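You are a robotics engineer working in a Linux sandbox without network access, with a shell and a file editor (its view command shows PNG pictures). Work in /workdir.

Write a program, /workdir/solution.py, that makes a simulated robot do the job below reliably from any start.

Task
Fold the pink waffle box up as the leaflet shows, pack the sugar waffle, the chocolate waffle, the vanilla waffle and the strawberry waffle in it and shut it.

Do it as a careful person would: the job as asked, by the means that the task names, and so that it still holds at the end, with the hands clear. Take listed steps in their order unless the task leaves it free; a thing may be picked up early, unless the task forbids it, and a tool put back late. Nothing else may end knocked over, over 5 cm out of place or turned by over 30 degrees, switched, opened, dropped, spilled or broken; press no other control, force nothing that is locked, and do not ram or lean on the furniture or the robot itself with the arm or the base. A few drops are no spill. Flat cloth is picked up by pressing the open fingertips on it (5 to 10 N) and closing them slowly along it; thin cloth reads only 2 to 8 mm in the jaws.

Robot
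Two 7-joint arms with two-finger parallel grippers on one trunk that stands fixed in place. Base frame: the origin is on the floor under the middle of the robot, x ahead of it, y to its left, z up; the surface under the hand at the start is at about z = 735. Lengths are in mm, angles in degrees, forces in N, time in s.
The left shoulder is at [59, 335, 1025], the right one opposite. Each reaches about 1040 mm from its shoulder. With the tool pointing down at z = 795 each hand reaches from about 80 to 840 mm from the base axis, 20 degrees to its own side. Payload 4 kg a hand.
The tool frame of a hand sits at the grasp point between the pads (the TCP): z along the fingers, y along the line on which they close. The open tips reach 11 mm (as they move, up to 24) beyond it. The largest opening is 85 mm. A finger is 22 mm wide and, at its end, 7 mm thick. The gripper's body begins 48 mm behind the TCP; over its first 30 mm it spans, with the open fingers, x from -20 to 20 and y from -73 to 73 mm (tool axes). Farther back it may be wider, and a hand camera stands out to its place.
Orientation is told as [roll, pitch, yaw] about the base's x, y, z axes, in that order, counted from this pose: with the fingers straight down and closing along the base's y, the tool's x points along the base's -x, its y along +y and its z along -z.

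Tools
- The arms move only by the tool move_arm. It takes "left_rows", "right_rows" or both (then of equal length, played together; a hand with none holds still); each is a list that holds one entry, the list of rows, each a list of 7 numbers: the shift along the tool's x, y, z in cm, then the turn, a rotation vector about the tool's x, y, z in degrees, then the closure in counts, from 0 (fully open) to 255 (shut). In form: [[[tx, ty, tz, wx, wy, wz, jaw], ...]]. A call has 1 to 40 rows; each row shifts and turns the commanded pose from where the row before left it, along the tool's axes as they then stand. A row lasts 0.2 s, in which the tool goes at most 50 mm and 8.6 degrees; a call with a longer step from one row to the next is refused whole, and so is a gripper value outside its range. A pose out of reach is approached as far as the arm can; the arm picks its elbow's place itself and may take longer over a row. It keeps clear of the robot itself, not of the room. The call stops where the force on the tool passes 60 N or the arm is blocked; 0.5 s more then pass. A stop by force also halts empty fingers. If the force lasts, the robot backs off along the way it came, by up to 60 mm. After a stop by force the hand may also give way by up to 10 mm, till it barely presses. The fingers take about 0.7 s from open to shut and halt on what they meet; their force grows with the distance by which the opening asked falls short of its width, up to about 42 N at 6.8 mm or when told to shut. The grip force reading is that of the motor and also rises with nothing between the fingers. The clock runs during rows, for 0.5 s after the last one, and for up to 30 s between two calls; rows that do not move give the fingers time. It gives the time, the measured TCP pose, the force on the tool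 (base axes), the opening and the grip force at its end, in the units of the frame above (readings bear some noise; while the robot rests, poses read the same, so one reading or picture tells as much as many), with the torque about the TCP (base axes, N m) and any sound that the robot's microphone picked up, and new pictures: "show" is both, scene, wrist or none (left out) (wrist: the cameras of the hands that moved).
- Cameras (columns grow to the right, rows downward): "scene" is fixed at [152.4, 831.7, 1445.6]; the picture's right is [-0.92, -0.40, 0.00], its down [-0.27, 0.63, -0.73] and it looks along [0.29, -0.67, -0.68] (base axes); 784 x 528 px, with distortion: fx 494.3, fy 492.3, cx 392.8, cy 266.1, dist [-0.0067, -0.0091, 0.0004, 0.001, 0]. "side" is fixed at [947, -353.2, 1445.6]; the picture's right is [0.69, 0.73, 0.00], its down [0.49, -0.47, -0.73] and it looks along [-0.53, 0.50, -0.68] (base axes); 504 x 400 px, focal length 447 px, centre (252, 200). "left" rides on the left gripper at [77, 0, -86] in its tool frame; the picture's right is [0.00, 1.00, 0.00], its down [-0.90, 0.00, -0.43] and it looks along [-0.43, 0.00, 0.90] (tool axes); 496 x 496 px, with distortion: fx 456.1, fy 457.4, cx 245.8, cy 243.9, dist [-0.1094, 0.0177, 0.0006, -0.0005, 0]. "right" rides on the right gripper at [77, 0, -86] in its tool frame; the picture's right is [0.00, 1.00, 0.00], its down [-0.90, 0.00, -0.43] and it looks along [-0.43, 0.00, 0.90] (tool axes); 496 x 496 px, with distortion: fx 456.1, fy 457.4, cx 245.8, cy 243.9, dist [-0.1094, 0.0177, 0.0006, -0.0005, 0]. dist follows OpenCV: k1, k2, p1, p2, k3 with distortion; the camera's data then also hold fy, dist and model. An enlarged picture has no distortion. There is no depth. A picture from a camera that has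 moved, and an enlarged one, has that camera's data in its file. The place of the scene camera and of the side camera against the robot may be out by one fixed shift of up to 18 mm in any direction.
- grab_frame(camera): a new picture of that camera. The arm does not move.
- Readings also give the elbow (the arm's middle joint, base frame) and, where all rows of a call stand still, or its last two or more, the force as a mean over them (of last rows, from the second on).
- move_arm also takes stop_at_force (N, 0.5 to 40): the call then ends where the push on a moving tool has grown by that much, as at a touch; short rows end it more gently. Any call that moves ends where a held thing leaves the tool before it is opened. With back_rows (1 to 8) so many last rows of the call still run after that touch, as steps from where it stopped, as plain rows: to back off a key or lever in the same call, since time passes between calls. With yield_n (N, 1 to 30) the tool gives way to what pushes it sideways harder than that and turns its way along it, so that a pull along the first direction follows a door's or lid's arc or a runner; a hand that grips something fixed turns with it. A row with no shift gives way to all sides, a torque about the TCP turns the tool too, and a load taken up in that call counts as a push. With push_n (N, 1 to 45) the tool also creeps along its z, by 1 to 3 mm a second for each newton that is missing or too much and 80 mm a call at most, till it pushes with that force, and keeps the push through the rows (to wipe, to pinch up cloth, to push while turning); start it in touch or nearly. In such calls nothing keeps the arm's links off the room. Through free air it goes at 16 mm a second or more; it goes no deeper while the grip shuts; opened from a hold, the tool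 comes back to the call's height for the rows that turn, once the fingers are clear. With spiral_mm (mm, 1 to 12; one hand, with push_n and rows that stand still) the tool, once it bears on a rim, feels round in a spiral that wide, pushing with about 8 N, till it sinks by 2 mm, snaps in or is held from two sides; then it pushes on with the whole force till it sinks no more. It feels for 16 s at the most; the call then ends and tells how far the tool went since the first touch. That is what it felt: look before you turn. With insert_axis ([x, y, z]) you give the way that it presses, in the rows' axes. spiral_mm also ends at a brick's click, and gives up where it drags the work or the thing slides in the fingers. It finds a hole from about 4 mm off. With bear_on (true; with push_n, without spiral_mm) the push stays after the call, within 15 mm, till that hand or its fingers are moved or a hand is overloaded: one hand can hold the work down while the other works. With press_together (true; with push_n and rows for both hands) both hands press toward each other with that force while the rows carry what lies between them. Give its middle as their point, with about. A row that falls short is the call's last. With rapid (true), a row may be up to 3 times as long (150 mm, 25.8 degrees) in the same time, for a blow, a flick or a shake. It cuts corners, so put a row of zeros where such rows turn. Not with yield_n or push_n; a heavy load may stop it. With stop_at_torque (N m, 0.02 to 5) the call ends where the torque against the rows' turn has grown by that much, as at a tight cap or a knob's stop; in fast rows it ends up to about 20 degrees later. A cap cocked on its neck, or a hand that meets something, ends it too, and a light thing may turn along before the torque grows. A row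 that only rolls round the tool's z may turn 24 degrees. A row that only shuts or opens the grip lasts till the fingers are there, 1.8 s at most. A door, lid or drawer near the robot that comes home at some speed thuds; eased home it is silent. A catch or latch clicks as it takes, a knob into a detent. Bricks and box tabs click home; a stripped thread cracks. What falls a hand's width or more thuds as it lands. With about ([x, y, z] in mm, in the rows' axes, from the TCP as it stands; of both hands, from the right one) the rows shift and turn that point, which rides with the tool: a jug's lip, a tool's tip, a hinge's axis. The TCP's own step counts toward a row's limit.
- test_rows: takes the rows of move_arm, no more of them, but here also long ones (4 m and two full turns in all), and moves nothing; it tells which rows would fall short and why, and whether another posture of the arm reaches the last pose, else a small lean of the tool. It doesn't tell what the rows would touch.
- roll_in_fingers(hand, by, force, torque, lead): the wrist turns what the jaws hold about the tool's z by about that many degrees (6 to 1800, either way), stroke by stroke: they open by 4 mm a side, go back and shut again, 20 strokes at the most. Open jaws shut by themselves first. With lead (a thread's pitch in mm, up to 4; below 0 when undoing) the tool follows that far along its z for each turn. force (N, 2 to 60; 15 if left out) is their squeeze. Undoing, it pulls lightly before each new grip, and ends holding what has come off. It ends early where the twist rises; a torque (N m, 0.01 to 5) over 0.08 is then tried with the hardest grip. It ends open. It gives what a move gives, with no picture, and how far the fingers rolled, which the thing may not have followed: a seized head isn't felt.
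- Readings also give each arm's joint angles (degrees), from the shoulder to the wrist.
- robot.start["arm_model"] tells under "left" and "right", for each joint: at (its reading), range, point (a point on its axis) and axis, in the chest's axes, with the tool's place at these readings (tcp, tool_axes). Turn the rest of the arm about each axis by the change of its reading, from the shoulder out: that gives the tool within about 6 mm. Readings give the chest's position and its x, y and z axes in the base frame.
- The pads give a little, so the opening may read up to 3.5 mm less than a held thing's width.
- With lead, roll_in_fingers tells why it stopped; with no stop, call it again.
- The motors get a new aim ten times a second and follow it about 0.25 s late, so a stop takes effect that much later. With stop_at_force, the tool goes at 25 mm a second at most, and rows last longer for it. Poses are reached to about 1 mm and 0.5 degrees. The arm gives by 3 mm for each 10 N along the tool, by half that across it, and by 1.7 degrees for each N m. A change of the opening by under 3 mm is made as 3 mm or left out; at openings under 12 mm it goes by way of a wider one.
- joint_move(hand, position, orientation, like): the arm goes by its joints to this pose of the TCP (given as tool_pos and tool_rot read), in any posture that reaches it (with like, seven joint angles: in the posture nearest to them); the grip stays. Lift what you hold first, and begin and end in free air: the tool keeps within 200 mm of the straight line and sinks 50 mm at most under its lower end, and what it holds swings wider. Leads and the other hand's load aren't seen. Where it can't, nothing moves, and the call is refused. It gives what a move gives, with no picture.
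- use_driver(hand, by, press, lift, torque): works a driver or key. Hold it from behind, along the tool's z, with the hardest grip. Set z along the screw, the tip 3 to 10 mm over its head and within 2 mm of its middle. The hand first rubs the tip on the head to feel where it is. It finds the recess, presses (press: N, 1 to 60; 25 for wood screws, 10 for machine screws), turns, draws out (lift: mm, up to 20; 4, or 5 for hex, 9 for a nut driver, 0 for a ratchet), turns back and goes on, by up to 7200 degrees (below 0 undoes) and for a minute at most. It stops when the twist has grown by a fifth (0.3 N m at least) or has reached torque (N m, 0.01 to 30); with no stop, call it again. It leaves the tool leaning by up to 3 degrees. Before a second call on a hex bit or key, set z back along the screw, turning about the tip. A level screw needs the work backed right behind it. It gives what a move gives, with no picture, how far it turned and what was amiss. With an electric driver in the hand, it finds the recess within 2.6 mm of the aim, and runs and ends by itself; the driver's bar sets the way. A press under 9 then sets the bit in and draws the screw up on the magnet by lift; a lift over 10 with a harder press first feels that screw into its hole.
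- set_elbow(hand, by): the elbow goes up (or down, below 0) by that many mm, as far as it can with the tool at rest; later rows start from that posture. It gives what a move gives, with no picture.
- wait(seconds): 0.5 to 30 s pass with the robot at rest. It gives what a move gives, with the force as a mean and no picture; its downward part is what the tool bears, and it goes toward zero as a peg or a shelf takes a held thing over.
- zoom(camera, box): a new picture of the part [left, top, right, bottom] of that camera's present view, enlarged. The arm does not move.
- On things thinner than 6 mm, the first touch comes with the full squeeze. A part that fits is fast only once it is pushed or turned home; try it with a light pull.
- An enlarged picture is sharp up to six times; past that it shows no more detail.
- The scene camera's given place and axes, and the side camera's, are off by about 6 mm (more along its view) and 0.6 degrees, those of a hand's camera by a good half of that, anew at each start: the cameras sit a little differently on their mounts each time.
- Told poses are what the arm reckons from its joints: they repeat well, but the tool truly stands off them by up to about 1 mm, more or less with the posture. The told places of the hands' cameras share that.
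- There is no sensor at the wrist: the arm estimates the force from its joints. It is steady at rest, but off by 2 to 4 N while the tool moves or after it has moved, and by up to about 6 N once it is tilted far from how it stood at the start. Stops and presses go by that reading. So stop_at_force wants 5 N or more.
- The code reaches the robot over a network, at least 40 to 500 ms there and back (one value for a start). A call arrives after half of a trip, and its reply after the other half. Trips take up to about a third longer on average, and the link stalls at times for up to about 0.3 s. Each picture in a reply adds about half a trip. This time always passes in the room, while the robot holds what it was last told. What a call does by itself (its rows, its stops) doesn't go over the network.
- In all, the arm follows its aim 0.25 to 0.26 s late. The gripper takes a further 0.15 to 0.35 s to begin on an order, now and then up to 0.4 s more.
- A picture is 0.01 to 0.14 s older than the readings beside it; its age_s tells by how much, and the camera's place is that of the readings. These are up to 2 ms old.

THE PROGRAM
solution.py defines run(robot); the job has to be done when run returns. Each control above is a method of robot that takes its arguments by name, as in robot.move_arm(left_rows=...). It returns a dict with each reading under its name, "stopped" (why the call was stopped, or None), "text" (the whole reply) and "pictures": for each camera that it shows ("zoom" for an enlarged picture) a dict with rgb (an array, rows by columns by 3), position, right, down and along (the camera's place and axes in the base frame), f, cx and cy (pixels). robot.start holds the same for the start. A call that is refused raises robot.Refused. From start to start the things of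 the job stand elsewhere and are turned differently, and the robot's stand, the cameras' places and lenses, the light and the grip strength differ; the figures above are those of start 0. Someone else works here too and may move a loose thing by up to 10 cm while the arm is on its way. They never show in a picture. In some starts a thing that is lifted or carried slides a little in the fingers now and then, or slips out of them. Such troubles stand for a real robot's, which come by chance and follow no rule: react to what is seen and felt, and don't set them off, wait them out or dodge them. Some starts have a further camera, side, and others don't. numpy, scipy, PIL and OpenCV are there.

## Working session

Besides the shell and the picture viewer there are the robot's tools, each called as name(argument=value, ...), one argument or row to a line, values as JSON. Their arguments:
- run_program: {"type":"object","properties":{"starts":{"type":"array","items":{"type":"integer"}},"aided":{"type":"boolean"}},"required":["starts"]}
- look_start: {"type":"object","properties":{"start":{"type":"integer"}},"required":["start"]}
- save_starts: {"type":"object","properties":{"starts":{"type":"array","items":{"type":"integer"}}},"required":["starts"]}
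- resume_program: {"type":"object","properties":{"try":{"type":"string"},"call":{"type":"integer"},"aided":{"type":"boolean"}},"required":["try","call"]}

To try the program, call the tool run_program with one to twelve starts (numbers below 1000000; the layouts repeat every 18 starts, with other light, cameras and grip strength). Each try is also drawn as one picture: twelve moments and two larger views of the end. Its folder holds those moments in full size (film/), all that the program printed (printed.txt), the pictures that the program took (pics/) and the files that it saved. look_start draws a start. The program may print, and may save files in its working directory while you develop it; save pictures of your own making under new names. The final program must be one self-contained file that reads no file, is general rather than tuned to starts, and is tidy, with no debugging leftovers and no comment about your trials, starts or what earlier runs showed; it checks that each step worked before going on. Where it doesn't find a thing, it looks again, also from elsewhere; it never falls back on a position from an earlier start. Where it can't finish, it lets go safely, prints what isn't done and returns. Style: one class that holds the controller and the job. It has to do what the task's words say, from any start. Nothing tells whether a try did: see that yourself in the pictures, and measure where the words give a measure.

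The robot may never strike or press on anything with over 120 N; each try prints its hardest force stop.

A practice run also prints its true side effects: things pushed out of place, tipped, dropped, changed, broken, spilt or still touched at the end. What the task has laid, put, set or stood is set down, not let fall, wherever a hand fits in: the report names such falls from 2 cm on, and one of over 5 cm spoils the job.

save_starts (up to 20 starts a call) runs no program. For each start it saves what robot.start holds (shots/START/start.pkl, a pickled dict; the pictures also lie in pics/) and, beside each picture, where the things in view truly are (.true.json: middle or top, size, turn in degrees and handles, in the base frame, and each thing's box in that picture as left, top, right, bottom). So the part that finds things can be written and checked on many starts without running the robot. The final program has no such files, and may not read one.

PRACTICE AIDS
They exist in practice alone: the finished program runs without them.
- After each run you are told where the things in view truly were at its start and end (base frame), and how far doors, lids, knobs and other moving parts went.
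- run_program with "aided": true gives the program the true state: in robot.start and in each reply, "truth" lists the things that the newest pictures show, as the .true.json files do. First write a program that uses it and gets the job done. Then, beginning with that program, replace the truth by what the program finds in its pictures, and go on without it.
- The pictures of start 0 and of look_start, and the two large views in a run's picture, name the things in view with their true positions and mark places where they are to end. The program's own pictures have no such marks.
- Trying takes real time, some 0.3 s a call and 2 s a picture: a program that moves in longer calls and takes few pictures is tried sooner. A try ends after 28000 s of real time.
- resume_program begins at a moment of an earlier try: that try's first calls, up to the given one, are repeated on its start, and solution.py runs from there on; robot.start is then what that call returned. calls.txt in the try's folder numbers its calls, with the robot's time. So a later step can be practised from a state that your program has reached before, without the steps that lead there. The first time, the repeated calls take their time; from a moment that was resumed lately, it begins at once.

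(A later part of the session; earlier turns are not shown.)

run_program(
  starts=[9,3,6,10,13,5],
  aided=true,
)

```text
start 9: the program ran to its end; ended at 482 s after 234 calls; force stops 0; side effects: none; picture: runs/032_start9/film.png
truly, at the start (base frame, mm): pink waffle box middle [389.0, 276.0, 736.0], turned -5.0 degrees; sugar waffle middle [453.0, -194.0, 749.0], turned -25.0 degrees; pink waffle box inside top [389.0, 278.0, 737.0], turned -5.0 degrees; chocolate waffle middle [487.0, -126.0, 749.0], turned -30.0 degrees; vanilla waffle middle [351.0, -143.0, 749.0], turned -28.0 degrees; strawberry waffle middle [385.0, -75.0, 749.0], turned -24.0 degrees; pink waffle box right side middle [519.0, 264.0, 736.0], turned to 0.0 degrees (shut 90.0, open 0.0); pink waffle box right front ear middle [509.0, 152.0, 736.0], turned to -0.0 degrees (shut 90.0, open 0.0); pink waffle box front wall middle [379.0, 167.0, 736.0], turned to -0.0 degrees (shut 90.0, open 0.0); pink waffle box wall top middle [376.0, 140.0, 736.0], turned to -0.0 degrees (shut 90.0, open 0.0); waffle box leaflet middle [736.0, 289.0, 868.0], turned -95.0 degrees; pink waffle box inner wall middle [374.0, 113.0, 736.0], turned to -0.0 degrees (shut 90.0, open 0.0); pink waffle box right back ear middle [529.0, 373.0, 736.0], turned to 0.0 degrees (shut 90.0, open 0.0); waffle tray middle [419.0, -135.0, 741.0], turned -117.0 degrees; pink waffle box back wall middle [399.0, 386.0, 736.0], turned to -0.0 degrees (shut 90.0, open 0.0); pink waffle box left side middle [259.0, 288.0, 736.0], turned to 0.0 degrees (shut 90.0, open 0.0)
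truly, at the end (base frame, mm): pink waffle box middle [473.0, 230.0, 736.0], turned 0.0 degrees; sugar waffle middle [453.0, -194.0, 749.0], turned -25.0 degrees; pink waffle box inside top [473.0, 231.0, 738.0], turned 0.0 degrees; chocolate waffle middle [487.0, -126.0, 749.0], turned -30.0 degrees; vanilla waffle middle [351.0, -143.0, 749.0], turned -28.0 degrees; strawberry waffle middle [385.0, -75.0, 749.0], turned -24.0 degrees; pink waffle box wall top middle [472.0, 147.0, 785.0], turned to 84.4 degrees (shut 90.0, open 0.0); pink waffle box front wall middle [472.0, 144.0, 761.0], turned to 89.4 degrees (shut 90.0, open 0.0); pink waffle box inner wall middle [472.0, 150.0, 762.0], turned to 94.7 degrees (shut 90.0, open 0.0); pink waffle box lid middle [474.0, 445.0, 736.0], turned to 0.0 degrees (shut 90.0, open 0.0); pink waffle box left side middle [366.0, 230.0, 761.0], turned to 89.0 degrees (shut 90.0, open 0.0); pink waffle box lid flap middle [474.0, 547.0, 736.0], turned to 0.0 degrees (shut 90.0, open 0.0); pink waffle box right side middle [580.0, 229.0, 761.0], turned to 89.0 degrees (shut 90.0, open 0.0); pink waffle box back wall middle [473.0, 340.0, 736.0], turned to -0.0 degrees (shut 90.0, open 0.0); pink waffle box left lid wing middle [353.0, 449.0, 736.0], turned to 0.0 degrees (shut 90.0, open 0.0); pink waffle box right lid wing middle [595.0, 448.0, 736.0], turned to 0.0 degrees (shut 90.0, open 0.0)
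truly, parts that move: pink waffle box right side turns from 90 (shut) to 0 (open) degrees: 0 at the start, 0 to 139.3 on the way, 89 at the end; pink waffle box right front ear turns from 90 (shut) to 0 (open) degrees: -0 at the start, -7.2 to 144.5 on the way, 89.6 at the end; pink waffle box front wall turns from 90 (shut) to 0 (open) degrees: -0 at the start, -0 to 90.8 on the way, 89.4 at the end; pink waffle box wall top turns from 90 (shut) to 0 (open) degrees: -0 at the start, -0 to 97.8 on the way, 84.4 at the end; pink waffle box inner wall turns from 90 (shut) to 0 (open) degrees: -0 at the start, -0 to 107.1 on the way, 94.7 at the end; pink waffle box right back ear turns from 90 (shut) to 0 (open) degrees: 0 at the start, -7.2 to 146.5 on the way, 85.4 at the end; pink waffle box back wall turns from 90 (shut) to 0 (open) degrees: -0 at the start, -0.2 to 0.1 on the way, -0 at the end; pink waffle box left side turns from 90 (shut) to 0 (open) degrees: 0 at the start, 0 to 140.6 on the way, 89 at the end
Trying again: the right hand does not hold the box down.
Trying again: the right hand does not hold the box down.
Trying again: the right hand does not hold the box down.
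TROUBLE the far wing would not fold

start 3: the program ran to its end; ended at 478 s after 217 calls; force stops 0; side effects: none; picture: runs/032_start3/film.png
truly, at the start (base frame, mm): pink waffle box middle [447.0, 351.0, 736.0], turned 9.0 degrees; sugar waffle middle [344.0, -9.0, 749.0], turned 174.0 degrees; pink waffle box inside top [447.0, 352.0, 737.0], turned 9.0 degrees; chocolate waffle middle [333.0, -84.0, 749.0], turned 169.0 degrees; vanilla waffle middle [457.0, -25.0, 749.0], turned 171.0 degrees; strawberry waffle middle [446.0, -100.0, 749.0], turned 175.0 degrees; pink waffle box right side middle [576.0, 371.0, 736.0], turned to 0.0 degrees (shut 90.0, open 0.0); waffle tray middle [395.0, -54.0, 741.0], turned 82.0 degrees; pink waffle box back wall middle [430.0, 459.0, 736.0], turned to -0.0 degrees (shut 90.0, open 0.0); pink waffle box right back ear middle [559.0, 479.0, 736.0], turned to 0.0 degrees (shut 90.0, open 0.0); pink waffle box front wall middle [464.0, 242.0, 736.0], turned to -0.0 degrees (shut 90.0, open 0.0); pink waffle box right front ear middle [593.0, 260.0, 736.0], turned to -0.0 degrees (shut 90.0, open 0.0); pink waffle box wall top middle [468.0, 215.0, 736.0], turned to -0.0 degrees (shut 90.0, open 0.0); pink waffle box inner wall middle [472.0, 189.0, 736.0], turned to -0.0 degrees (shut 90.0, open 0.0); pink waffle box left side middle [318.0, 331.0, 736.0], turned to 0.0 degrees (shut 90.0, open 0.0); waffle box leaflet middle [792.0, 295.0, 868.0], turned -91.0 degrees
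truly, at the end (base frame, mm): pink waffle box middle [444.0, 284.0, 736.0], turned 0.0 degrees; sugar waffle middle [344.0, -9.0, 749.0], turned 174.0 degrees; pink waffle box inside top [444.0, 285.0, 738.0], turned 0.0 degrees; chocolate waffle middle [333.0, -84.0, 749.0], turned 169.0 degrees; vanilla waffle middle [457.0, -25.0, 749.0], turned 171.0 degrees; strawberry waffle middle [446.0, -100.0, 749.0], turned 175.0 degrees; pink waffle box wall top middle [443.0, 158.0, 765.0], turned to 83.8 degrees (shut 90.0, open 0.0); pink waffle box inner wall middle [443.0, 181.0, 756.0], turned to 92.3 degrees (shut 90.0, open 0.0); pink waffle box front wall middle [443.0, 177.0, 749.0], turned to 32.4 degrees (shut 90.0, open 0.0); pink waffle box right front ear middle [526.0, 207.0, 765.0], turned to 102.2 degrees (shut 90.0, open 0.0); pink waffle box left front ear middle [361.0, 207.0, 765.0], turned to 102.2 degrees (shut 90.0, open 0.0); pink waffle box lid middle [444.0, 499.0, 736.0], turned to 0.0 degrees (shut 90.0, open 0.0); pink waffle box lid flap middle [444.0, 600.0, 736.0], turned to 0.0 degrees (shut 90.0, open 0.0); pink waffle box right side middle [554.0, 284.0, 760.0], turned to 78.9 degrees (shut 90.0, open 0.0); pink waffle box left side middle [333.0, 284.0, 760.0], turned to 79.0 degrees (shut 90.0, open 0.0); pink waffle box back wall middle [444.0, 394.0, 736.0], turned to -0.0 degrees (shut 90.0, open 0.0)
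truly, parts that move: pink waffle box right side turns from 90 (shut) to 0 (open) degrees: 0 at the start, 0 to 138.4 on the way, 78.9 at the end; pink waffle box back wall turns from 90 (shut) to 0 (open) degrees: -0 at the start, -0.2 to -0 on the way, -0 at the end; pink waffle box right back ear turns from 90 (shut) to 0 (open) degrees: 0 at the start, -5.4 to 146.8 on the way, 85.8 at the end; pink waffle box front wall turns from 90 (shut) to 0 (open) degrees: -0 at the start, -0 to 91 on the way, 32.4 at the end; pink waffle box right front ear turns from 90 (shut) to 0 (open) degrees: -0 at the start, -5.4 to 146.6 on the way, 102.2 at the end; pink waffle box wall top turns from 90 (shut) to 0 (open) degrees: -0 at the start, -0 to 99.6 on the way, 83.8 at the end; pink waffle box inner wall turns from 90 (shut) to 0 (open) degrees: -0 at the start, -0 to 96.6 on the way, 92.3 at the end; pink waffle box left side turns from 90 (shut) to 0 (open) degrees: 0 at the start, 0 to 138.1 on the way, 79 at the end
TROUBLE the front wall would not fold

start 6: the program ran to its end; ended at 767 s after 410 calls; force stops 0; side effects: none; picture: runs/032_start6/film.png
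truly, at the start (base frame, mm): pink waffle box middle [450.0, 194.0, 736.0], turned -23.0 degrees; sugar waffle middle [549.0, -71.0, 749.0], turned 112.0 degrees; pink waffle box inside top [450.0, 195.0, 737.0], turned -23.0 degrees; chocolate waffle middle [478.0, -97.0, 749.0], turned 107.0 degrees; vanilla waffle middle [589.0, -178.0, 749.0], turned 109.0 degrees; strawberry waffle middle [518.0, -204.0, 749.0], turned 113.0 degrees; waffle tray middle [534.0, -138.0, 741.0], turned 20.0 degrees; pink waffle box front wall middle [407.0, 93.0, 736.0], turned to -0.0 degrees (shut 90.0, open 0.0); pink waffle box wall top middle [396.0, 68.0, 736.0], turned to -0.0 degrees (shut 90.0, open 0.0); pink waffle box left side middle [330.0, 245.0, 736.0], turned to 0.0 degrees (shut 90.0, open 0.0); pink waffle box inner wall middle [386.0, 43.0, 736.0], turned to 0.0 degrees (shut 90.0, open 0.0); pink waffle box right side middle [570.0, 143.0, 736.0], turned to 0.0 degrees (shut 90.0, open 0.0); pink waffle box back wall middle [493.0, 295.0, 736.0], turned to -0.0 degrees (shut 90.0, open 0.0); pink waffle box left front ear middle [286.0, 142.0, 736.0], turned to -0.0 degrees (shut 90.0, open 0.0); pink waffle box right front ear middle [526.0, 40.0, 736.0], turned to -0.0 degrees (shut 90.0, open 0.0); pink waffle box left back ear middle [373.0, 345.0, 736.0], turned to 0.0 degrees (shut 90.0, open 0.0)
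truly, at the end (base frame, mm): pink waffle box inside top [467.0, 135.0, 737.0], turned -6.0 degrees; pink waffle box wall top middle [458.0, 51.0, 785.0], turned to 84.2 degrees (shut 90.0, open 0.0); pink waffle box front wall middle [458.0, 48.0, 761.0], turned to 89.4 degrees (shut 90.0, open 0.0); pink waffle box inner wall middle [458.0, 54.0, 762.0], turned to 94.9 degrees (shut 90.0, open 0.0); pink waffle box lid flap middle [459.0, 58.0, 758.0], turned to 85.1 degrees (shut 90.0, open 0.0); pink waffle box lid middle [467.0, 140.0, 782.0], turned to 94.7 degrees (shut 90.0, open 0.0); pink waffle box right lid wing middle [569.0, 127.0, 762.0], turned to 88.6 degrees (shut 90.0, open 0.0); pink waffle box left lid wing middle [365.0, 148.0, 762.0], turned to 89.4 degrees (shut 90.0, open 0.0); pink waffle box right side middle [572.0, 123.0, 761.0], turned to 89.7 degrees (shut 90.0, open 0.0); pink waffle box left side middle [361.0, 144.0, 761.0], turned to 89.6 degrees (shut 90.0, open 0.0); pink waffle box back wall middle [475.0, 220.0, 761.0], turned to 87.6 degrees (shut 90.0, open 0.0); waffle tray middle [533.0, -138.0, 741.0], turned 20.0 degrees; waffle box leaflet middle [830.0, 238.0, 868.0], turned -94.0 degrees
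truly, parts that move: pink waffle box front wall turns from 90 (shut) to 0 (open) degrees: -0 at the start, -0 to 90.8 on the way, 89.4 at the end; pink waffle box wall top turns from 90 (shut) to 0 (open) degrees: -0 at the start, -0 to 99.7 on the way, 84.2 at the end; pink waffle box left side turns from 90 (shut) to 0 (open) degrees: 0 at the start, 0 to 140.9 on the way, 89.6 at the end; pink waffle box inner wall turns from 90 (shut) to 0 (open) degrees: 0 at the start, 0 to 107.5 on the way, 94.9 at the end; pink waffle box right side turns from 90 (shut) to 0 (open) degrees: 0 at the start, 0 to 138.9 on the way, 89.7 at the end; pink waffle box back wall turns from 90 (shut) to 0 (open) degrees: -0 at the start, -0.1 to 90.5 on the way, 87.6 at the end; pink waffle box left front ear turns from 90 (shut) to 0 (open) degrees: -0 at the start, -10.6 to 147.2 on the way, 89.6 at the end; pink waffle box right front ear turns from 90 (shut) to 0 (open) degrees: -0 at the start, -6.5 to 146.4 on the way, 89.6 at the end
ALL DONE, clicks 2

start 10: the program ran to its end; ended at 459 s after 216 calls; force stops 0; side effects: none; picture: runs/032_start10/film.png
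truly, at the start (base frame, mm): pink waffle box middle [434.0, 233.0, 736.0], turned 28.0 degrees; sugar waffle middle [489.0, -57.0, 749.0], turned 106.0 degrees; pink waffle box inside top [433.0, 234.0, 737.0], turned 28.0 degrees; chocolate waffle middle [416.0, -76.0, 749.0], turned 101.0 degrees; vanilla waffle middle [517.0, -168.0, 749.0], turned 103.0 degrees; strawberry waffle middle [443.0, -186.0, 749.0], turned 107.0 degrees; pink waffle box right side middle [549.0, 295.0, 736.0], turned to 0.0 degrees (shut 90.0, open 0.0); pink waffle box back wall middle [381.0, 329.0, 736.0], turned to -0.0 degrees (shut 90.0, open 0.0); waffle tray middle [466.0, -122.0, 741.0], turned 14.0 degrees; pink waffle box right back ear middle [496.0, 391.0, 736.0], turned to 0.0 degrees (shut 90.0, open 0.0); pink waffle box front wall middle [486.0, 136.0, 736.0], turned to -0.0 degrees (shut 90.0, open 0.0); pink waffle box right front ear middle [602.0, 196.0, 736.0], turned to -0.0 degrees (shut 90.0, open 0.0); pink waffle box wall top middle [499.0, 112.0, 736.0], turned to -0.0 degrees (shut 90.0, open 0.0); pink waffle box left side middle [319.0, 171.0, 736.0], turned to 0.0 degrees (shut 90.0, open 0.0); pink waffle box inner wall middle [512.0, 89.0, 736.0], turned to -0.0 degrees (shut 90.0, open 0.0); pink waffle box left back ear middle [267.0, 267.0, 736.0], turned to 0.0 degrees (shut 90.0, open 0.0)
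truly, at the end (base frame, mm): pink waffle box middle [448.0, 276.0, 736.0], turned 0.0 degrees; sugar waffle middle [489.0, -57.0, 749.0], turned 106.0 degrees; pink waffle box inside top [448.0, 278.0, 738.0], turned 0.0 degrees; chocolate waffle middle [416.0, -76.0, 749.0], turned 101.0 degrees; pink waffle box inner wall middle [448.0, 181.0, 790.0], turned to 47.9 degrees (shut 90.0, open 0.0); pink waffle box wall top middle [448.0, 159.0, 776.0], turned to 54.7 degrees (shut 90.0, open 0.0); pink waffle box front wall middle [448.0, 175.0, 755.0], turned to 48.5 degrees (shut 90.0, open 0.0); pink waffle box right front ear middle [528.0, 191.0, 764.0], turned to 85.6 degrees (shut 90.0, open 0.0); pink waffle box left front ear middle [367.0, 192.0, 764.0], turned to 86.2 degrees (shut 90.0, open 0.0); pink waffle box lid middle [448.0, 492.0, 736.0], turned to 0.0 degrees (shut 90.0, open 0.0); pink waffle box right side middle [557.0, 276.0, 760.0], turned to 82.8 degrees (shut 90.0, open 0.0); pink waffle box lid flap middle [449.0, 593.0, 736.0], turned to -0.0 degrees (shut 90.0, open 0.0); pink waffle box left side middle [339.0, 277.0, 760.0], turned to 82.7 degrees (shut 90.0, open 0.0); pink waffle box back wall middle [448.0, 386.0, 736.0], turned to -0.0 degrees (shut 90.0, open 0.0); pink waffle box right lid wing middle [570.0, 495.0, 736.0], turned to 0.1 degrees (shut 90.0, open 0.0); pink waffle box left lid wing middle [327.0, 496.0, 736.0], turned to 0.1 degrees (shut 90.0, open 0.0)
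truly, parts that move: pink waffle box right side turns from 90 (shut) to 0 (open) degrees: 0 at the start, 0 to 140 on the way, 82.8 at the end; pink waffle box back wall turns from 90 (shut) to 0 (open) degrees: -0 at the start, -0 to -0 on the way, -0 at the end; pink waffle box right back ear turns from 90 (shut) to 0 (open) degrees: 0 at the start, -8.6 to 150.6 on the way, 87.7 at the end; pink waffle box front wall turns from 90 (shut) to 0 (open) degrees: -0 at the start, -0 to 90.5 on the way, 48.5 at the end; pink waffle box right front ear turns from 90 (shut) to 0 (open) degrees: -0 at the start, -8.6 to 146.3 on the way, 85.6 at the end; pink waffle box wall top turns from 90 (shut) to 0 (open) degrees: -0 at the start, -0 to 99.5 on the way, 54.7 at the end; pink waffle box left side turns from 90 (shut) to 0 (open) degrees: 0 at the start, 0 to 139.7 on the way, 82.7 at the end; pink waffle box inner wall turns from 90 (shut) to 0 (open) degrees: -0 at the start, -0 to 89.2 on the way, 47.9 at the end
TROUBLE the front wall would not fold

start 13: the program ran to its end; ended at 683 s after 412 calls; force stops 0; side effects: none; picture: runs/032_start13/film.png
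truly, at the start (base frame, mm): pink waffle box middle [428.0, 208.0, 736.0], turned 12.0 degrees; sugar waffle middle [447.0, -195.0, 749.0], turned -66.0 degrees; pink waffle box inside top [428.0, 210.0, 737.0], turned 12.0 degrees; chocolate waffle middle [517.0, -167.0, 749.0], turned -71.0 degrees; vanilla waffle middle [405.0, -89.0, 749.0], turned -69.0 degrees; strawberry waffle middle [475.0, -61.0, 749.0], turned -65.0 degrees; waffle tray middle [461.0, -128.0, 741.0], turned -158.0 degrees; pink waffle box right side middle [556.0, 235.0, 736.0], turned to 0.0 degrees (shut 90.0, open 0.0); pink waffle box right front ear middle [579.0, 126.0, 736.0], turned to -0.0 degrees (shut 90.0, open 0.0); pink waffle box front wall middle [451.0, 100.0, 736.0], turned to -0.0 degrees (shut 90.0, open 0.0); pink waffle box wall top middle [457.0, 74.0, 736.0], turned to -0.0 degrees (shut 90.0, open 0.0); pink waffle box right back ear middle [533.0, 342.0, 736.0], turned to 0.0 degrees (shut 90.0, open 0.0); pink waffle box inner wall middle [462.0, 48.0, 736.0], turned to -0.0 degrees (shut 90.0, open 0.0); pink waffle box back wall middle [406.0, 316.0, 736.0], turned to -0.0 degrees (shut 90.0, open 0.0); pink waffle box left side middle [301.0, 181.0, 736.0], turned to 0.0 degrees (shut 90.0, open 0.0); waffle box leaflet middle [786.0, 79.0, 868.0], turned -86.0 degrees
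truly, at the end (base frame, mm): pink waffle box middle [484.0, 125.0, 736.0], turned -3.0 degrees; pink waffle box inside top [484.0, 126.0, 737.0], turned -3.0 degrees; pink waffle box wall top middle [480.0, 42.0, 785.0], turned to 83.9 degrees (shut 90.0, open 0.0); pink waffle box front wall middle [480.0, 39.0, 761.0], turned to 89.4 degrees (shut 90.0, open 0.0); pink waffle box inner wall middle [480.0, 45.0, 762.0], turned to 95.2 degrees (shut 90.0, open 0.0); pink waffle box lid flap middle [480.0, 49.0, 759.0], turned to 85.5 degrees (shut 90.0, open 0.0); pink waffle box lid middle [484.0, 131.0, 782.0], turned to 94.3 degrees (shut 90.0, open 0.0); pink waffle box left lid wing middle [382.0, 133.0, 763.0], turned to 90.7 degrees (shut 90.0, open 0.0); pink waffle box right lid wing middle [586.0, 124.0, 763.0], turned to 89.1 degrees (shut 90.0, open 0.0); pink waffle box left side middle [378.0, 130.0, 761.0], turned to 89.5 degrees (shut 90.0, open 0.0); pink waffle box right side middle [590.0, 120.0, 761.0], turned to 89.9 degrees (shut 90.0, open 0.0); pink waffle box back wall middle [488.0, 212.0, 761.0], turned to 87.6 degrees (shut 90.0, open 0.0); waffle tray middle [461.0, -128.0, 741.0], turned -158.0 degrees; waffle box leaflet middle [786.0, 79.0, 868.0], turned -86.0 degrees
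truly, parts that move: pink waffle box right side turns from 90 (shut) to 0 (open) degrees: 0 at the start, 0 to 139.5 on the way, 89.9 at the end; pink waffle box right front ear turns from 90 (shut) to 0 (open) degrees: -0 at the start, -7.6 to 148.8 on the way, 89.6 at the end; pink waffle box front wall turns from 90 (shut) to 0 (open) degrees: -0 at the start, -0 to 90.8 on the way, 89.4 at the end; pink waffle box wall top turns from 90 (shut) to 0 (open) degrees: -0 at the start, -0 to 99.9 on the way, 83.9 at the end; pink waffle box right back ear turns from 90 (shut) to 0 (open) degrees: 0 at the start, -7.6 to 147.3 on the way, 89.4 at the end; pink waffle box inner wall turns from 90 (shut) to 0 (open) degrees: -0 at the start, -0 to 107.2 on the way, 95.2 at the end; pink waffle box back wall turns from 90 (shut) to 0 (open) degrees: -0 at the start, -0.1 to 90.5 on the way, 87.6 at the end; pink waffle box left side turns from 90 (shut) to 0 (open) degrees: 0 at the start, 0 to 138.9 on the way, 89.5 at the end
ALL DONE, clicks 2

start 5: the program ran to its end; ended at 416 s after 214 calls; force stops 0; side effects: none; picture: runs/032_start5/film.png
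truly, at the start (base frame, mm): pink waffle box middle [349.0, 253.0, 736.0], turned -7.0 degrees; sugar waffle middle [437.0, -159.0, 749.0], turned 56.0 degrees; pink waffle box inside top [350.0, 255.0, 737.0], turned -7.0 degrees; chocolate waffle middle [376.0, -114.0, 749.0], turned 51.0 degrees; vanilla waffle middle [369.0, -251.0, 749.0], turned 53.0 degrees; strawberry waffle middle [308.0, -206.0, 749.0], turned 57.0 degrees; pink waffle box right side middle [479.0, 237.0, 736.0], turned to 0.0 degrees (shut 90.0, open 0.0); pink waffle box right back ear middle [492.0, 345.0, 736.0], turned to 0.0 degrees (shut 90.0, open 0.0); waffle tray middle [372.0, -182.0, 741.0], turned -36.0 degrees; pink waffle box right front ear middle [465.0, 126.0, 736.0], turned to -0.0 degrees (shut 90.0, open 0.0); pink waffle box right lid wing middle [497.0, 455.0, 736.0], turned to 0.0 degrees (shut 90.0, open 0.0); pink waffle box back wall middle [363.0, 362.0, 736.0], turned to -0.0 degrees (shut 90.0, open 0.0); waffle box leaflet middle [739.0, 102.0, 868.0], turned -87.0 degrees; pink waffle box lid middle [376.0, 467.0, 736.0], turned to 0.0 degrees (shut 90.0, open 0.0); pink waffle box front wall middle [335.0, 144.0, 736.0], turned to -0.0 degrees (shut 90.0, open 0.0); pink waffle box wall top middle [332.0, 117.0, 736.0], turned to -0.0 degrees (shut 90.0, open 0.0)
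truly, at the end (base frame, mm): pink waffle box middle [470.0, 206.0, 736.0], turned 3.0 degrees; sugar waffle middle [437.0, -159.0, 749.0], turned 56.0 degrees; pink waffle box inside top [470.0, 207.0, 738.0], turned 3.0 degrees; chocolate waffle middle [376.0, -114.0, 749.0], turned 51.0 degrees; vanilla waffle middle [369.0, -251.0, 749.0], turned 53.0 degrees; strawberry waffle middle [308.0, -206.0, 749.0], turned 57.0 degrees; pink waffle box wall top middle [474.0, 123.0, 785.0], turned to 83.8 degrees (shut 90.0, open 0.0); pink waffle box front wall middle [474.0, 120.0, 761.0], turned to 89.4 degrees (shut 90.0, open 0.0); pink waffle box inner wall middle [473.0, 126.0, 762.0], turned to 95.3 degrees (shut 90.0, open 0.0); pink waffle box lid middle [460.0, 421.0, 736.0], turned to 0.0 degrees (shut 90.0, open 0.0); pink waffle box lid flap middle [455.0, 522.0, 736.0], turned to 0.0 degrees (shut 90.0, open 0.0); pink waffle box left side middle [363.0, 201.0, 761.0], turned to 88.9 degrees (shut 90.0, open 0.0); pink waffle box right side middle [576.0, 210.0, 761.0], turned to 88.9 degrees (shut 90.0, open 0.0); pink waffle box right lid wing middle [581.0, 430.0, 736.0], turned to 0.0 degrees (shut 90.0, open 0.0); pink waffle box back wall middle [465.0, 315.0, 736.0], turned to -0.0 degrees (shut 90.0, open 0.0); pink waffle box left lid wing middle [339.0, 419.0, 736.0], turned to 0.0 degrees (shut 90.0, open 0.0)
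truly, parts that move: pink waffle box right side turns from 90 (shut) to 0 (open) degrees: 0 at the start, 0 to 138.2 on the way, 88.9 at the end; pink waffle box right back ear turns from 90 (shut) to 0 (open) degrees: 0 at the start, -5.1 to 148.2 on the way, 86.2 at the end; pink waffle box right front ear turns from 90 (shut) to 0 (open) degrees: -0 at the start, -5.1 to 146.2 on the way, 89.6 at the end; pink waffle box right lid wing turns from 90 (shut) to 0 (open) degrees: 0 at the start, 0 to 0 on the way, 0 at the end; pink waffle box back wall turns from 90 (shut) to 0 (open) degrees: -0 at the start, -0 to -0 on the way, -0 at the end; pink waffle box lid turns from 90 (shut) to 0 (open) degrees: 0 at the start, 0 to 0.1 on the way, 0 at the end; pink waffle box front wall turns from 90 (shut) to 0 (open) degrees: -0 at the start, -0 to 90.7 on the way, 89.4 at the end; pink waffle box wall top turns from 90 (shut) to 0 (open) degrees: -0 at the start, -0 to 99.9 on the way, 83.8 at the end
Trying again: the right hand does not hold the box down.
Trying again: the right hand does not hold the box down.
Trying again: the right hand does not hold the box down.
TROUBLE the far wing would not fold
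```

```bash
cd /workdir; for k in 9 5 6 13; do echo == $k; awk '/STEP far wing/{f=1} f' runs/032_start$k/log.txt | cut -c1-175 | head -6 | grep -v " l tip"; done; for k in 3 10 5 6 13 9; do echo == $k;  awk '/STEP front wall/{f=1} f' runs/032_start$k/log.txt | cut -c1-150 | grep -v " l tip" | sed -n '1p;10,18p' | sed 's/ q \[.*gap[0-9]*//'; done
```

```text
== 9
STEP far wing box [469.1 220.7   0.2] margin [7.1]
#167 374s r tip [-62.4 217.4  11.4] lag [0.4 1.6 0. ] att [-90   0 -36] F [ 3.   0.8 -0.1] w85.3 g0.5 q [ 52  74 -23  46   3  32  36] gap266 
#168 376s r tip [-60.6 220.7  10.6] lag [-1.4 -1.6  0.9] att [-90   0 -37] F [-1.3 -7.2 23.5] w85.5 g1.0 q [ 51  75 -24  45   3  31  37] gap263 
#169 378s r tip [-61.8 220.4  11.6] lag [-3.1 -6.8  0. ] att [-90   0 -37] F [ 0.3 -0.2  1. ] w85.3 g0.9 q [ 51  74 -25  47   3  29  37] gap266 STOP stopped in row 3 (right ha
== #173 far wing ok=True box [469.5 223.2   0.1] err [-1.1 -0.2 -0.2] len 2295 wood [1 0 0 0] fwa=82/89.0 cpu0.6
== 5
STEP far wing box [466.6 197.3   3.1] margin [36.]
#147 319s r tip [-62.8 219.7  10.8] lag [ 0.8 -0.8  0.6] att [-90   0 -36] F [ 0.3 -0.  -1.9] w85.2 g0.1 q [ 48  71 -26  54   3  28  40] gap264 
#148 320s r tip [-60.9 222.2   8.7] lag [-1.1 -3.1  2.8] att [-90   0 -37] F [-5.7 -9.  20.8] w85.7 g1.7 q [ 48  72 -27  54   3  27  40] gap262 
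#149 322s r tip [-60.5 222.6   9.7] lag [-5.6 -9.6  2. ] att [-90   0 -38] F [ 0.4 -2.9 -0.4] w85.2 g0.2 q [ 47  72 -27  56   3  25  41] gap264 STOP stopped in row 3 (right ha
== #153 far wing ok=True box [467.3 200.2   2.7] err [-0.8  0.8 -0.2] len 3340 wood [2 0 0 1] fwa=82/88.9 nwa=83/88.9 iwa=90/95.3 cpu0.6
== 6
STEP far wing box [464.6 129.9  -5.9] margin [23.]
#155 349s r tip [-62.8 219.   10.5] lag [ 0.8 -0.   0.9] att [-90   0 -36] F [-0.9 -0.4 -1.9] w85.3 g0.1 q [ 45  65 -22  69   0  17  35] gap264 
#156 351s r tip [-61.4 222.1   8.8] lag [-0.6 -3.   2.7] att [-90   0 -37] F [-3.9 -9.  22.2] w85.7 g1.1 q [ 44  66 -23  69   0  16  36] gap263 
#157 352s r tip [-61.5 222.6   8.8] lag [-2.6 -9.4  2.8] att [-90   0 -38] F [-3.2 -4.  31.9] w85.7 g0.7 q [ 44  66 -24  70   1  14  36] gap265 
== #161 far wing ok=True box [465.9 132.9  -6. ] err [ 0.1 -0.1 -0. ] len 2435 wood [0 0 0 2] fwa=82/89.8 cpu0.6
== 13
STEP far wing box [479.5 120.8  -2.9] margin [13.4]
#158 321s r tip [-61.6 218.8  11.7] lag [-0.4  0.2 -0.3] att [-90   0 -36] F [-0.3  0.2  1.2] w85.1 g0.1 q [ 42  65 -24  70  -3  18  43] gap262 
#159 322s r tip [-61.1 221.1   9. ] lag [-0.9 -2.   2.5] att [-90   0 -37] F [ -3.9 -10.2  25.5] w85.8 g0.5 q [ 42  66 -24  70  -3  17  43] gap263 
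#160 323s r tip [-61.3 221.4   9.1] lag [-3.2 -9.4  2.5] att [-90   0 -38] F [-2.7  0.1 31.1] w85.8 g0.8 q [ 41  66 -25  71  -3  15  44] gap263 
== #164 far wing ok=True box [480.6 122.8  -3.2] err [-0.5  0.4 -0.1] len 2630 wood [0 0 0 3] fwa=83/90.0 nwa=82/89.0 cpu0.6
== 3
STEP front wall box [444.3 284.3  -0.2] margin [19.8]
#142 314s r tip [ -0.6 -68.9  56.3] lag [ 0.5 -2.3 -3.8] att [ 0 -8 -1] F [ 1.3 -2.7  5.8] w40.3 g0.4 
#143 316s r tip [  0.2 -67.5  14.6] lag [-0.3 -0.5 -4. ] att [ 0 -8  0] F [ 0.5 -4.6  6. ] w38.9 g3.9 
#144 319s r tip [  0.2 -80.5  12.4] lag [-0.3 -1.7 -1.9] att [ 0 -8 -1] F [ 2.3 -1.5  4. ] w13.7 g21.6 
#145 322s r tip [ -0.1 -82.4  80.5] lag [-0.1 -0.6  1. ] att [ 0 -8  0] F [ 1.2 -0.8  0.6] w30.4 g0.1 
#146 324s r tip [  0.1 -81.8  60.5] lag [-0.2 -0.8  1. ] att [0 0 0] F [ 1.1 -2.5  3.5] w0.0 g26.4 
#147 325s r tip [ -0.  -81.6  60.9] lag [-0.1 -1.   0.6] att [0 0 0] F [ 1.1 -2.5  3.3] w0.0 g26.1 
#148 327s r tip [ -0.1 -79.   51.5] lag [ 0.1 -3.4 -6. ] att [ 0  0 -1] F [ 0.6 -1.8 11. ] w0.0 g26.6 
#149 328s r tip [ -0.2 -81.7  69. ] lag [ 0.1 -0.9  1.5] att [0 0 0] F [ 0.9 -1.5  0.4] w0.0 g26.5 
#152 339s r tip [   0.1 -113.3  225.5] lag [-0.1 -0.6  0.9] att [-90   0 -35] F [ 1.5 -0.8  0.6] w84.8 g0.0 
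== 10
STEP front wall box [448.7 275.8  -0. ] margin [23.3]
#140 293s r tip [  1.7 -66.4  12.8] lag [-1.8 -1.6 -2.1] att [ 0 -8  0] F [1.  1.6 0.9] w39.3 g2.9 STOP stopped
#141 294s r tip [  1.2 -66.8  11.9] lag [-1.2 -1.2 -1.3] att [ 0 -8  0] F [2.5 4.2 1.1] w38.7 g1.7 
#142 297s r tip [  0.3 -78.6  11.4] lag [-0.2 -3.6 -0.8] att [ 0 -8 -1] F [2.6 7.6 0.6] w16.0 g13.6 
#143 299s r tip [  0.5 -83.8  81.5] lag [-0.4  0.8  0.1] att [ 0 -8  0] F [-1.   1.6  1.1] w30.4 g0.1 
#144 301s r tip [ -0.1 -82.4  61.2] lag [ 0.1 -0.2  0.3] att [0 0 0] F [-0.5  1.6  1.6] w0.0 g15.9 
#145 302s r tip [  0.1 -82.2  61.5] lag [-0.1 -0.3 -0. ] att [0 0 0] F [-0.2  1.5  1.2] w0.0 g15.6 
#146 304s r tip [  0.2 -80.7  51.5] lag [-0.1 -1.7 -6. ] att [0 0 0] F [0.1 1.5 8.5] w0.0 g15.2 
#147 305s r tip [ -0.1 -82.9  70.4] lag [0.1 0.3 0.1] att [0 0 0] F [-0.7  1.4  0.6] w0.0 g15.7 
#150 317s r tip [  -0.5 -114.9  225.8] lag [0.5 0.9 0.7] att [-90   0 -35] F [-1.6  4.3  4.1] w85.2 g0.1 
== 5
STEP front wall box [467.6 196.1   3.2] margin [19.1]
#132 284s r tip [  0.7 -67.4  13. ] lag [-0.8 -0.5 -2.5] att [ 0 -8  0] F [ 2.  -0.5  4. ] w37.9 g2.0 
#133 287s r tip [  0.8 -82.4  11.7] lag [-0.7 -0.1 -1.2] att [ 0 -8  0] F [2.9 0.7 1.5] w7.9 g14.4 
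#134 290s r tip [  0.6 -82.4  80.9] lag [-0.5 -0.6  0.6] att [ 0 -8  0] F [0.3 2.6 1.1] w30.0 g0.0 
#135 293s r tip [  0.9 -81.6  62. ] lag [-0.8 -1.  -0.5] att [0 0 0] F [-0.5  1.4 -1.4] w0.0 g32.6 
#136 294s r tip [  0.8 -81.8  61.7] lag [-0.7 -0.9 -0.2] att [0 0 0] F [-0.5  1.2 -1.4] w0.0 g33.0 
#137 296s r tip [  0.8 -81.   51.4] lag [-0.7 -1.6 -5.9] att [0 0 0] F [-1.1  0.5  8.7] w0.0 g32.6 
     HEARD click, click
#138 297s r tip [  0.2 -81.9  70.3] lag [-0.1 -0.7  0.2] att [0 0 0] F [-0.6  0.3 -1.6] w0.0 g32.4 
#141 308s r tip [   0.  -113.5  226.4] lag [ 0.  -0.5  0.1] att [-90   0 -35] F [ 0.8 -0.  -2.1] w85.2 g0.0 
== 6
STEP front wall box [482.4 245.3  -0.5] margin [13.3]
#130 293s r tip [  0.3 -66.6  12.5] lag [-0.3 -1.3 -1.8] att [ 0 -8  0] F [-0.5  0.3  3.5] w39.2 g3.3 
#131 296s r tip [ -0.2 -82.4   8.9] lag [ 0.1 -0.1  1.5] att [ 0 -8  0] F [-1.7 -2.7 -1.5] w7.9 g12.7 
#132 299s r tip [  0.1 -82.3  81.4] lag [-0.2 -0.7  0.1] att [ 0 -8  0] F [ 0.1  0.1 -0.8] w29.9 g0.0 
#133 300s r tip [  0.4 -81.8  60.7] lag [-0.4 -0.9  0.8] att [0 0 0] F [-1.2 -0.2  0.4] w0.0 g18.3 
#134 302s r tip [  0.3 -81.8  61. ] lag [-0.3 -0.9  0.5] att [0 0 0] F [-1.2 -0.2  0.4] w0.0 g18.6 
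#135 304s r tip [  0.2 -80.2  51.5] lag [-0.2 -2.4 -6. ] att [0 0 0] F [-2.3 -0.7  9.2] w0.0 g14.2 
     HEARD click, click
#136 305s r tip [ -0.7 -81.8  68.8] lag [ 0.7 -0.9  1.7] att [0 0 0] F [ 0.4  0.1 -1.6] w0.0 g18.4 
#139 316s r tip [   0.5 -113.4  225. ] lag [-0.5 -0.6  1.4] att [-90   0 -35] F [ 0.6  1.1 -0.6] w85.3 g0.1 
== 13
STEP front wall box [480.6 237.3  -0. ] margin [14.]
#131 264s r tip [  0.4 -69.9  54.7] lag [-0.3 -1.5 -2.2] att [ 0 -8  0] F [ 0.7 -2.1  2.6] w40.3 g0.8 
#132 266s r tip [  1.1 -68.   27.1] lag [ -1.2   0.1 -16.5] att [ 0 -8  0] F [ 0.8 -1.1  1.3] w38.1 g1.3 STOP s
#133 268s r tip [  1.2 -68.   14.8] lag [-1.2 -0.  -4.2] att [ 0 -8  0] F [ 1.4 -2.3  4.2] w38.4 g2.7 
#134 271s r tip [  1.3 -83.2  12.4] lag [-1.2  0.7 -1.9] att [ 0 -8  0] F [ 0.5 -1.9  3.6] w8.0 g11.6 
#135 275s r tip [  0.2 -82.2  81.1] lag [-0.1 -0.8  0.4] att [ 0 -8  0] F [ 0.8  0.4 -1.1] w30.1 g0.1 
#136 277s r tip [  0.8 -82.8  60.5] lag [-0.8  0.1  1. ] att [0 0 0] F [ 0.6 -1.2 -1.6] w0.0 g23.3 
#137 278s r tip [  0.6 -82.5  61. ] lag [-0.6 -0.2  0.5] att [0 0 0] F [ 1.5 -1.8 -0.9] w0.0 g23.5 
#138 280s r tip [ -0.2 -81.   51.7] lag [ 0.2 -1.6 -6.2] att [0 0 0] F [-2.6 -3.1  9.5] w0.0 g21.3 
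     HEARD click, click
== 9
STEP front wall box [470.2 220.1   0.1] margin [20.6]
#151 335s r tip [ -1.1 -66.9  10.4] lag [ 1.  -1.1  0.1] att [ 0 -8  0] F [1.1 1.4 1. ] w38.0 g1.1 STOP stopped
#152 336s r tip [ -1.1 -67.   10.5] lag [ 1.1 -1.  -0. ] att [ 0 -8  0] F [-1.5  1.2 -1.2] w38.0 g1.4 
#153 339s r tip [ -0.  -81.7   9.6] lag [-0.  -0.7  0.9] att [ 0 -8  0] F [-0.3  4.1 -1.4] w8.1 g10.5 
#154 342s r tip [  0.1 -82.3  80.7] lag [-0.1 -0.7  0.8] att [ 0 -8  0] F [-0.4 -0.1  0.8] w29.9 g0.1 
#155 344s r tip [  0.1 -82.4  60.9] lag [-0.1 -0.1  0.6] att [0 0 0] F [ 0.   0.9 -1.3] w0.0 g17.8 
#156 346s r tip [  0.2 -82.3  61.2] lag [-0.1 -0.2  0.3] att [0 0 0] F [ 0.1  0.9 -1.4] w0.0 g17.8 
#157 348s r tip [ -0.2 -81.7  53.1] lag [ 0.2 -0.8 -7.6] att [0 0 0] F [-0.6 -1.   1. ] w0.0 g17.3 touch
     HEARD click, click
#158 349s r tip [  0.2 -82.1  77.7] lag [-0.4  0.3  0.4] att [0 0 0] F [ 0.7  1.1 -1.1] w0.0 g18.5 
```

```bash
cd /workdir; for k in 6 13; do echo == $k; awk '/STEP lid/{f=1} f' runs/032_start$k/log.txt | cut -c1-175 | sed 's/ q \[.*gap[0-9]*//; s/ att \[[^]]*\]//' | sed "s/'//g; s/far //g; s/near //g"; done | tail -n +1 | head -44;  awk '/STEP packing/{f=1} /STEP lid/{exit} f' runs/032_start6/log.txt | cut -c1-190 | sed 's/ q \[.*gap[0-9]*//; s/ att \[[^]]*\]//' | grep -E "waffles|PRINT|STOP|touch|w4[0-9]"
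```

```text
== 6
STEP lid box [467.2 133.1  -5.7] margin [25.4]
#334 684s r tip [  0.5 -83.4  56.7] lag [-0.6 -1.1 -1. ] F [ 0.2  1.7 -0.3] w85.3 g0.0 
     PEEK [-0.1 -0.5 -0.1] {back wall: 38.7, lid: -0.3, flap: 60.4, wing: 89.3, wing: 90.3, back ear: 86.1}
#337 686s r tip [  1.2 -82.5  52.4] lag [-1.2 -2.   3.3] F [-2.4 -1.5 12.7] w85.7 g0.5 
     PEEK [-0.2 -0.6 -0.1] {lid: -0.3, flap: 60.4, wing: 89.3, wing: 90.3, back ear: 86.1}
#340 689s r tip [  0.7 -83.4  52.1] lag [-2.5 -3.3  3.6] F [-0.9  0.2 12.1] w85.7 g0.1 
     PEEK [-0.2 -0.6 -0.1] {lid: -0.3, flap: 60.4, wing: 89.3, wing: 90.3, back ear: 86.1}
== #346 lid ok=True box [467.2 133.3  -5.7] err [0.3 0.8 0.1] len 3010 wood [7 0 3 3] fwa=82/89.8 rim=91/84.2 cpu0.6
#347 698s l tip [  0.5 346.4  46.2] lag [-0.5  1.6  0.3] F [-1.4 -0.6  0. ] w76.3 g0.0 
     PEEK [-0.1 -0.5 -0.3] {back wall: 38.7, lid: -0.3, flap: 60.4, wing: 89.3, wing: 90.3, back ear: 86.1, back ear: 86.2}
#350 705s l tip [  0.3  63.4 120.4] lag [-0.3  1.5 -0.4] F [-1.5 -1.2  4. ] w76.3 g0.5 
     PEEK [-0.1 -0.5 -0.3] {back wall: 90.5, lid: 31.5, flap: 60.4, wing: 89.3, wing: 90.3, back ear: 90.0, back ear: 90.1}
#353 708s r tip [ -0.1 -83.8  77.1] lag [ 0.1 -0.8 10.8] F [-0.8  0.8 -1.8] w85.3 g0.1 
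     PEEK [-0.1 -0.6 -0.3] {back wall: 90.5, lid: 31.5, flap: 60.4, wing: 89.3, wing: 90.3, back ear: 90.0, back ear: 90.0}
#356 710s r tip [   0.7 -146.8   96.9] lag [-0.7  0.2  0.1] F [-0.9  0.6 -0.5] w85.3 g0.1 
     PEEK [-0.1 -0.6 -0.3] {back wall: 90.5, lid: 31.4, flap: 60.4, wing: 89.3, wing: 90.3, back ear: 90.0, back ear: 90.0}
#359 715s l tip [ 0.1 54.6 58.3] lag [-0.1  0.4 -0.6] F [-0.6  1.8  2.3] w76.3 g0.5 
     PEEK [-0.7 -5.4 -0.3] {back wall: 90.5, lid: 63.2, flap: 60.4, wing: 89.2, wing: 90.3, back ear: 90.0, back ear: 90.0}
#362 720s r tip [  0.5 -76.5  77.8] lag [-0.5  0.6  0.1] F [-0.3 -1.2 -0.8] w85.3 g0.0 
     PEEK [-1.  -2.4 -0.3] {back wall: 85.3, lid: 72.6, flap: 107.1, wing: 89.2, wing: 90.0, back ear: 89.3, back ear: 89.2}
#365 723s l tip [ 1.1 54.6 55.7] lag [-1.1  0.7 -2.5] F [-0.6  2.9  6.6] w77.8 g3.1 
     PEEK [-1.  -2.1 -0.3] {back wall: 85.5, lid: 72.9, flap: 107.0, wing: 89.2, wing: 90.0, back ear: 89.3, back ear: 89.3}
#368 725s r tip [  0.4 -78.5  70. ] lag [-0.4  0.5 -0.4] F [-0.9 -1.2  0.1] w85.3 g0.4 STOP stopped in row 1 (left han
#369 726s r tip [  0.3 -78.5  69.9] lag [-0.3  0.5 -0.3] F [-0.8 -1.9  0.5] w85.3 g0.2 
     PEEK [-1.1 -1.4 -0.3] {back wall: 85.7, lid: 75.5, flap: 106.2, wing: 89.1, wing: 89.9, back ear: 89.3, back ear: 89.3}
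     PEEK [-1.1 -1.4 -0.3] {back wall: 85.7, lid: 75.5, flap: 106.2, wing: 89.1, wing: 89.9, back ear: 89.3, back ear: 89.3}
#374 729s l tip [ 0.7 54.6 50.9] lag [-0.7  0.3 -2.8] F [-2.3  1.6  6.4] w77.0 g2.8 
     PEEK [-0.7 -1.4 -0.1] {back wall: 85.8, lid: 76.0, flap: 105.6, wing: 89.1, wing: 89.9, back ear: 89.3, back ear: 89.3}
#377 731s r tip [ -0.3 -81.8  59.1] lag [ 0.3  0.3 -0.2] F [-0.9 -2.4  0.5] w85.3 g0.0 STOP stopped in row 1 (left han
#378 732s r tip [ -0.3 -82.2  59.4] lag [ 0.3  0.7 -0.5] F [-0.9 -1.7  0.3] w85.3 g0.6 
     PEEK [-0.8 -0.4 -0.1] {back wall: 86.2, lid: 79.0, flap: 99.9, wing: 89.0, wing: 89.7, back ear: 89.4, back ear: 89.3}
     PEEK [-0.8 -0.4 -0.1] {back wall: 86.2, lid: 79.0, flap: 99.9, wing: 89.0, wing: 89.7, back ear: 89.4, back ear: 89.3}
#383 736s l tip [ 0.9 55.7 46.5] lag [-0.9 -0.7 -1.9] F [-0.2  0.5  3.7] w76.7 g1.3 
     PEEK [-0.8 -0.4 -0.1] {back wall: 86.2, lid: 79.2, flap: 98.8, wing: 89.0, wing: 89.7, back ear: 89.4, back ear: 89.3}
#386 738s r tip [  0.1 -83.4  57.2] lag [-0.1 -0.  -0.5] F [-1.8 -1.2 -0.4] w85.3 g0.0 
     PEEK [-0.8 -0.4 -0.1] {back wall: 86.3, lid: 79.8, flap: 95.8, wing: 88.9, wing: 89.6, back ear: 89.4, back ear: 89.3}
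#389 740s l tip [ 0.7 55.2 43.6] lag [-0.7 -0.4 -2.4] F [-1.3  1.1  4.7] w77.0 g1.7 
     PEEK [-0.9 -0.  -0. ] {back wall: 86.5, lid: 81.4, flap: 95.3, wing: 88.9, wing: 89.6, back ear: 89.4, back ear: 89.3}
#392 742s r tip [  0.2 -85.2  56.4] lag [-0.2  0.4  0. ] F [-0.5 -1.  -1.6] w85.3 g0.0 
     PEEK [-0.9 -0.  -0. ] {back wall: 86.5, lid: 81.7, flap: 91.7, wing: 88.9, wing: 89.6, back ear: 89.4, back ear: 89.3}
#395 744s r tip [   0.1 -155.    87.1] lag [-0.1  0.2 -0.7] F [-2.   0.9 -1. ] w85.3 g0.1 
     PEEK [-0.9 -0.  -0. ] {back wall: 86.5, lid: 82.0, flap: 91.7, wing: 88.9, wing: 89.6, back ear: 89.4, back ear: 89.3}
#398 748s l tip [ 0.4 54.2 26.5] lag [-0.4  0.4 -0.7] F [-3.3 -0.2  3.4] w77.0 g2.0 
   waffles
   waffles stra [ 517.1 -206.   113. ] err [-0.9 -2.   0. ] suga [548.7 -72.7 111.9] err [-0.3 -1.7 -0.1] vani [ 588.7 -179.7  109.3] err [-0.3 -1.7  0.3] choc [476.7 -98.7 107.3] err [-1.3 
   waffles suga [549.4 -73.  112.3] err [ 0.4 -2.   0.3] stra [489.1 -80.4 107.3] err [-28.9 123.6  -5.7]
   waffles suga [515.3 166.5 174.7] err [-0.7 -1.5  0.7]
   waffles suga [517.4 169.4 173. ] err [-0.6 -0.6  0. ]
   waffles vani [ 588.4 -179.7  109.3] err [-0.6 -1.7  0.3] stra [ 517.  -205.7  113.1] err [-1.  -1.7  0.1] choc [476.7 -98.4 107.3] err [-1.3 -1.4  0.3]
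   waffles choc [478.  -99.7 107.7] err [-0.  -2.7  0.7]
   waffles choc [426.5 176.9 173. ] err [ 1.5 -1.1 -1. ]
   waffles suga [517.  169.  173.6] err [-1.  -1.   0.6] choc [422.9 178.3 175. ] err [-1.1 -1.7  0. ]
   waffles vani [ 588.7 -179.7  109.3] err [-0.3 -1.7  0.3] stra [ 517.4 -206.   113. ] err [-0.6 -2.   0. ]
   waffles vani [ 589.  -180.   109.3] err [-0.  -2.   0.3] stra [ 519.7 -206.7  113.7] err [ 1.7 -2.7  0.7]
   waffles vani [511.  102.  174.7] err [ 1.  -1.   0.7]
   waffles vani [508.9 101.8 173.7] err [-1.1 -1.2 -0.3] suga [516.9 169.2 173.3] err [-1.1 -0.8  0.3] choc [422.8 178.2 175.6] err [-1.2 -1.8  0.6]
   waffles stra [ 517.3 -205.7  113.1] err [-0.7 -1.7  0.1]
   waffles stra [ 517.6 -206.4  113.1] err [-0.4 -2.4  0.1]
   waffles stra [417.9 111.8 174.4] err [-0.1 -1.2  0.4]
   waffles vani [508.9 101.7 173.9] err [-1.1 -1.3 -0.1] stra [418.3 110.6 174. ] err [-0.7 -1.4  0. ] suga [516.9 169.3 173.3] err [-1.1 -0.7  0.3] choc [422.9 178.6 175. ] err [-1.1 -1.4  
```

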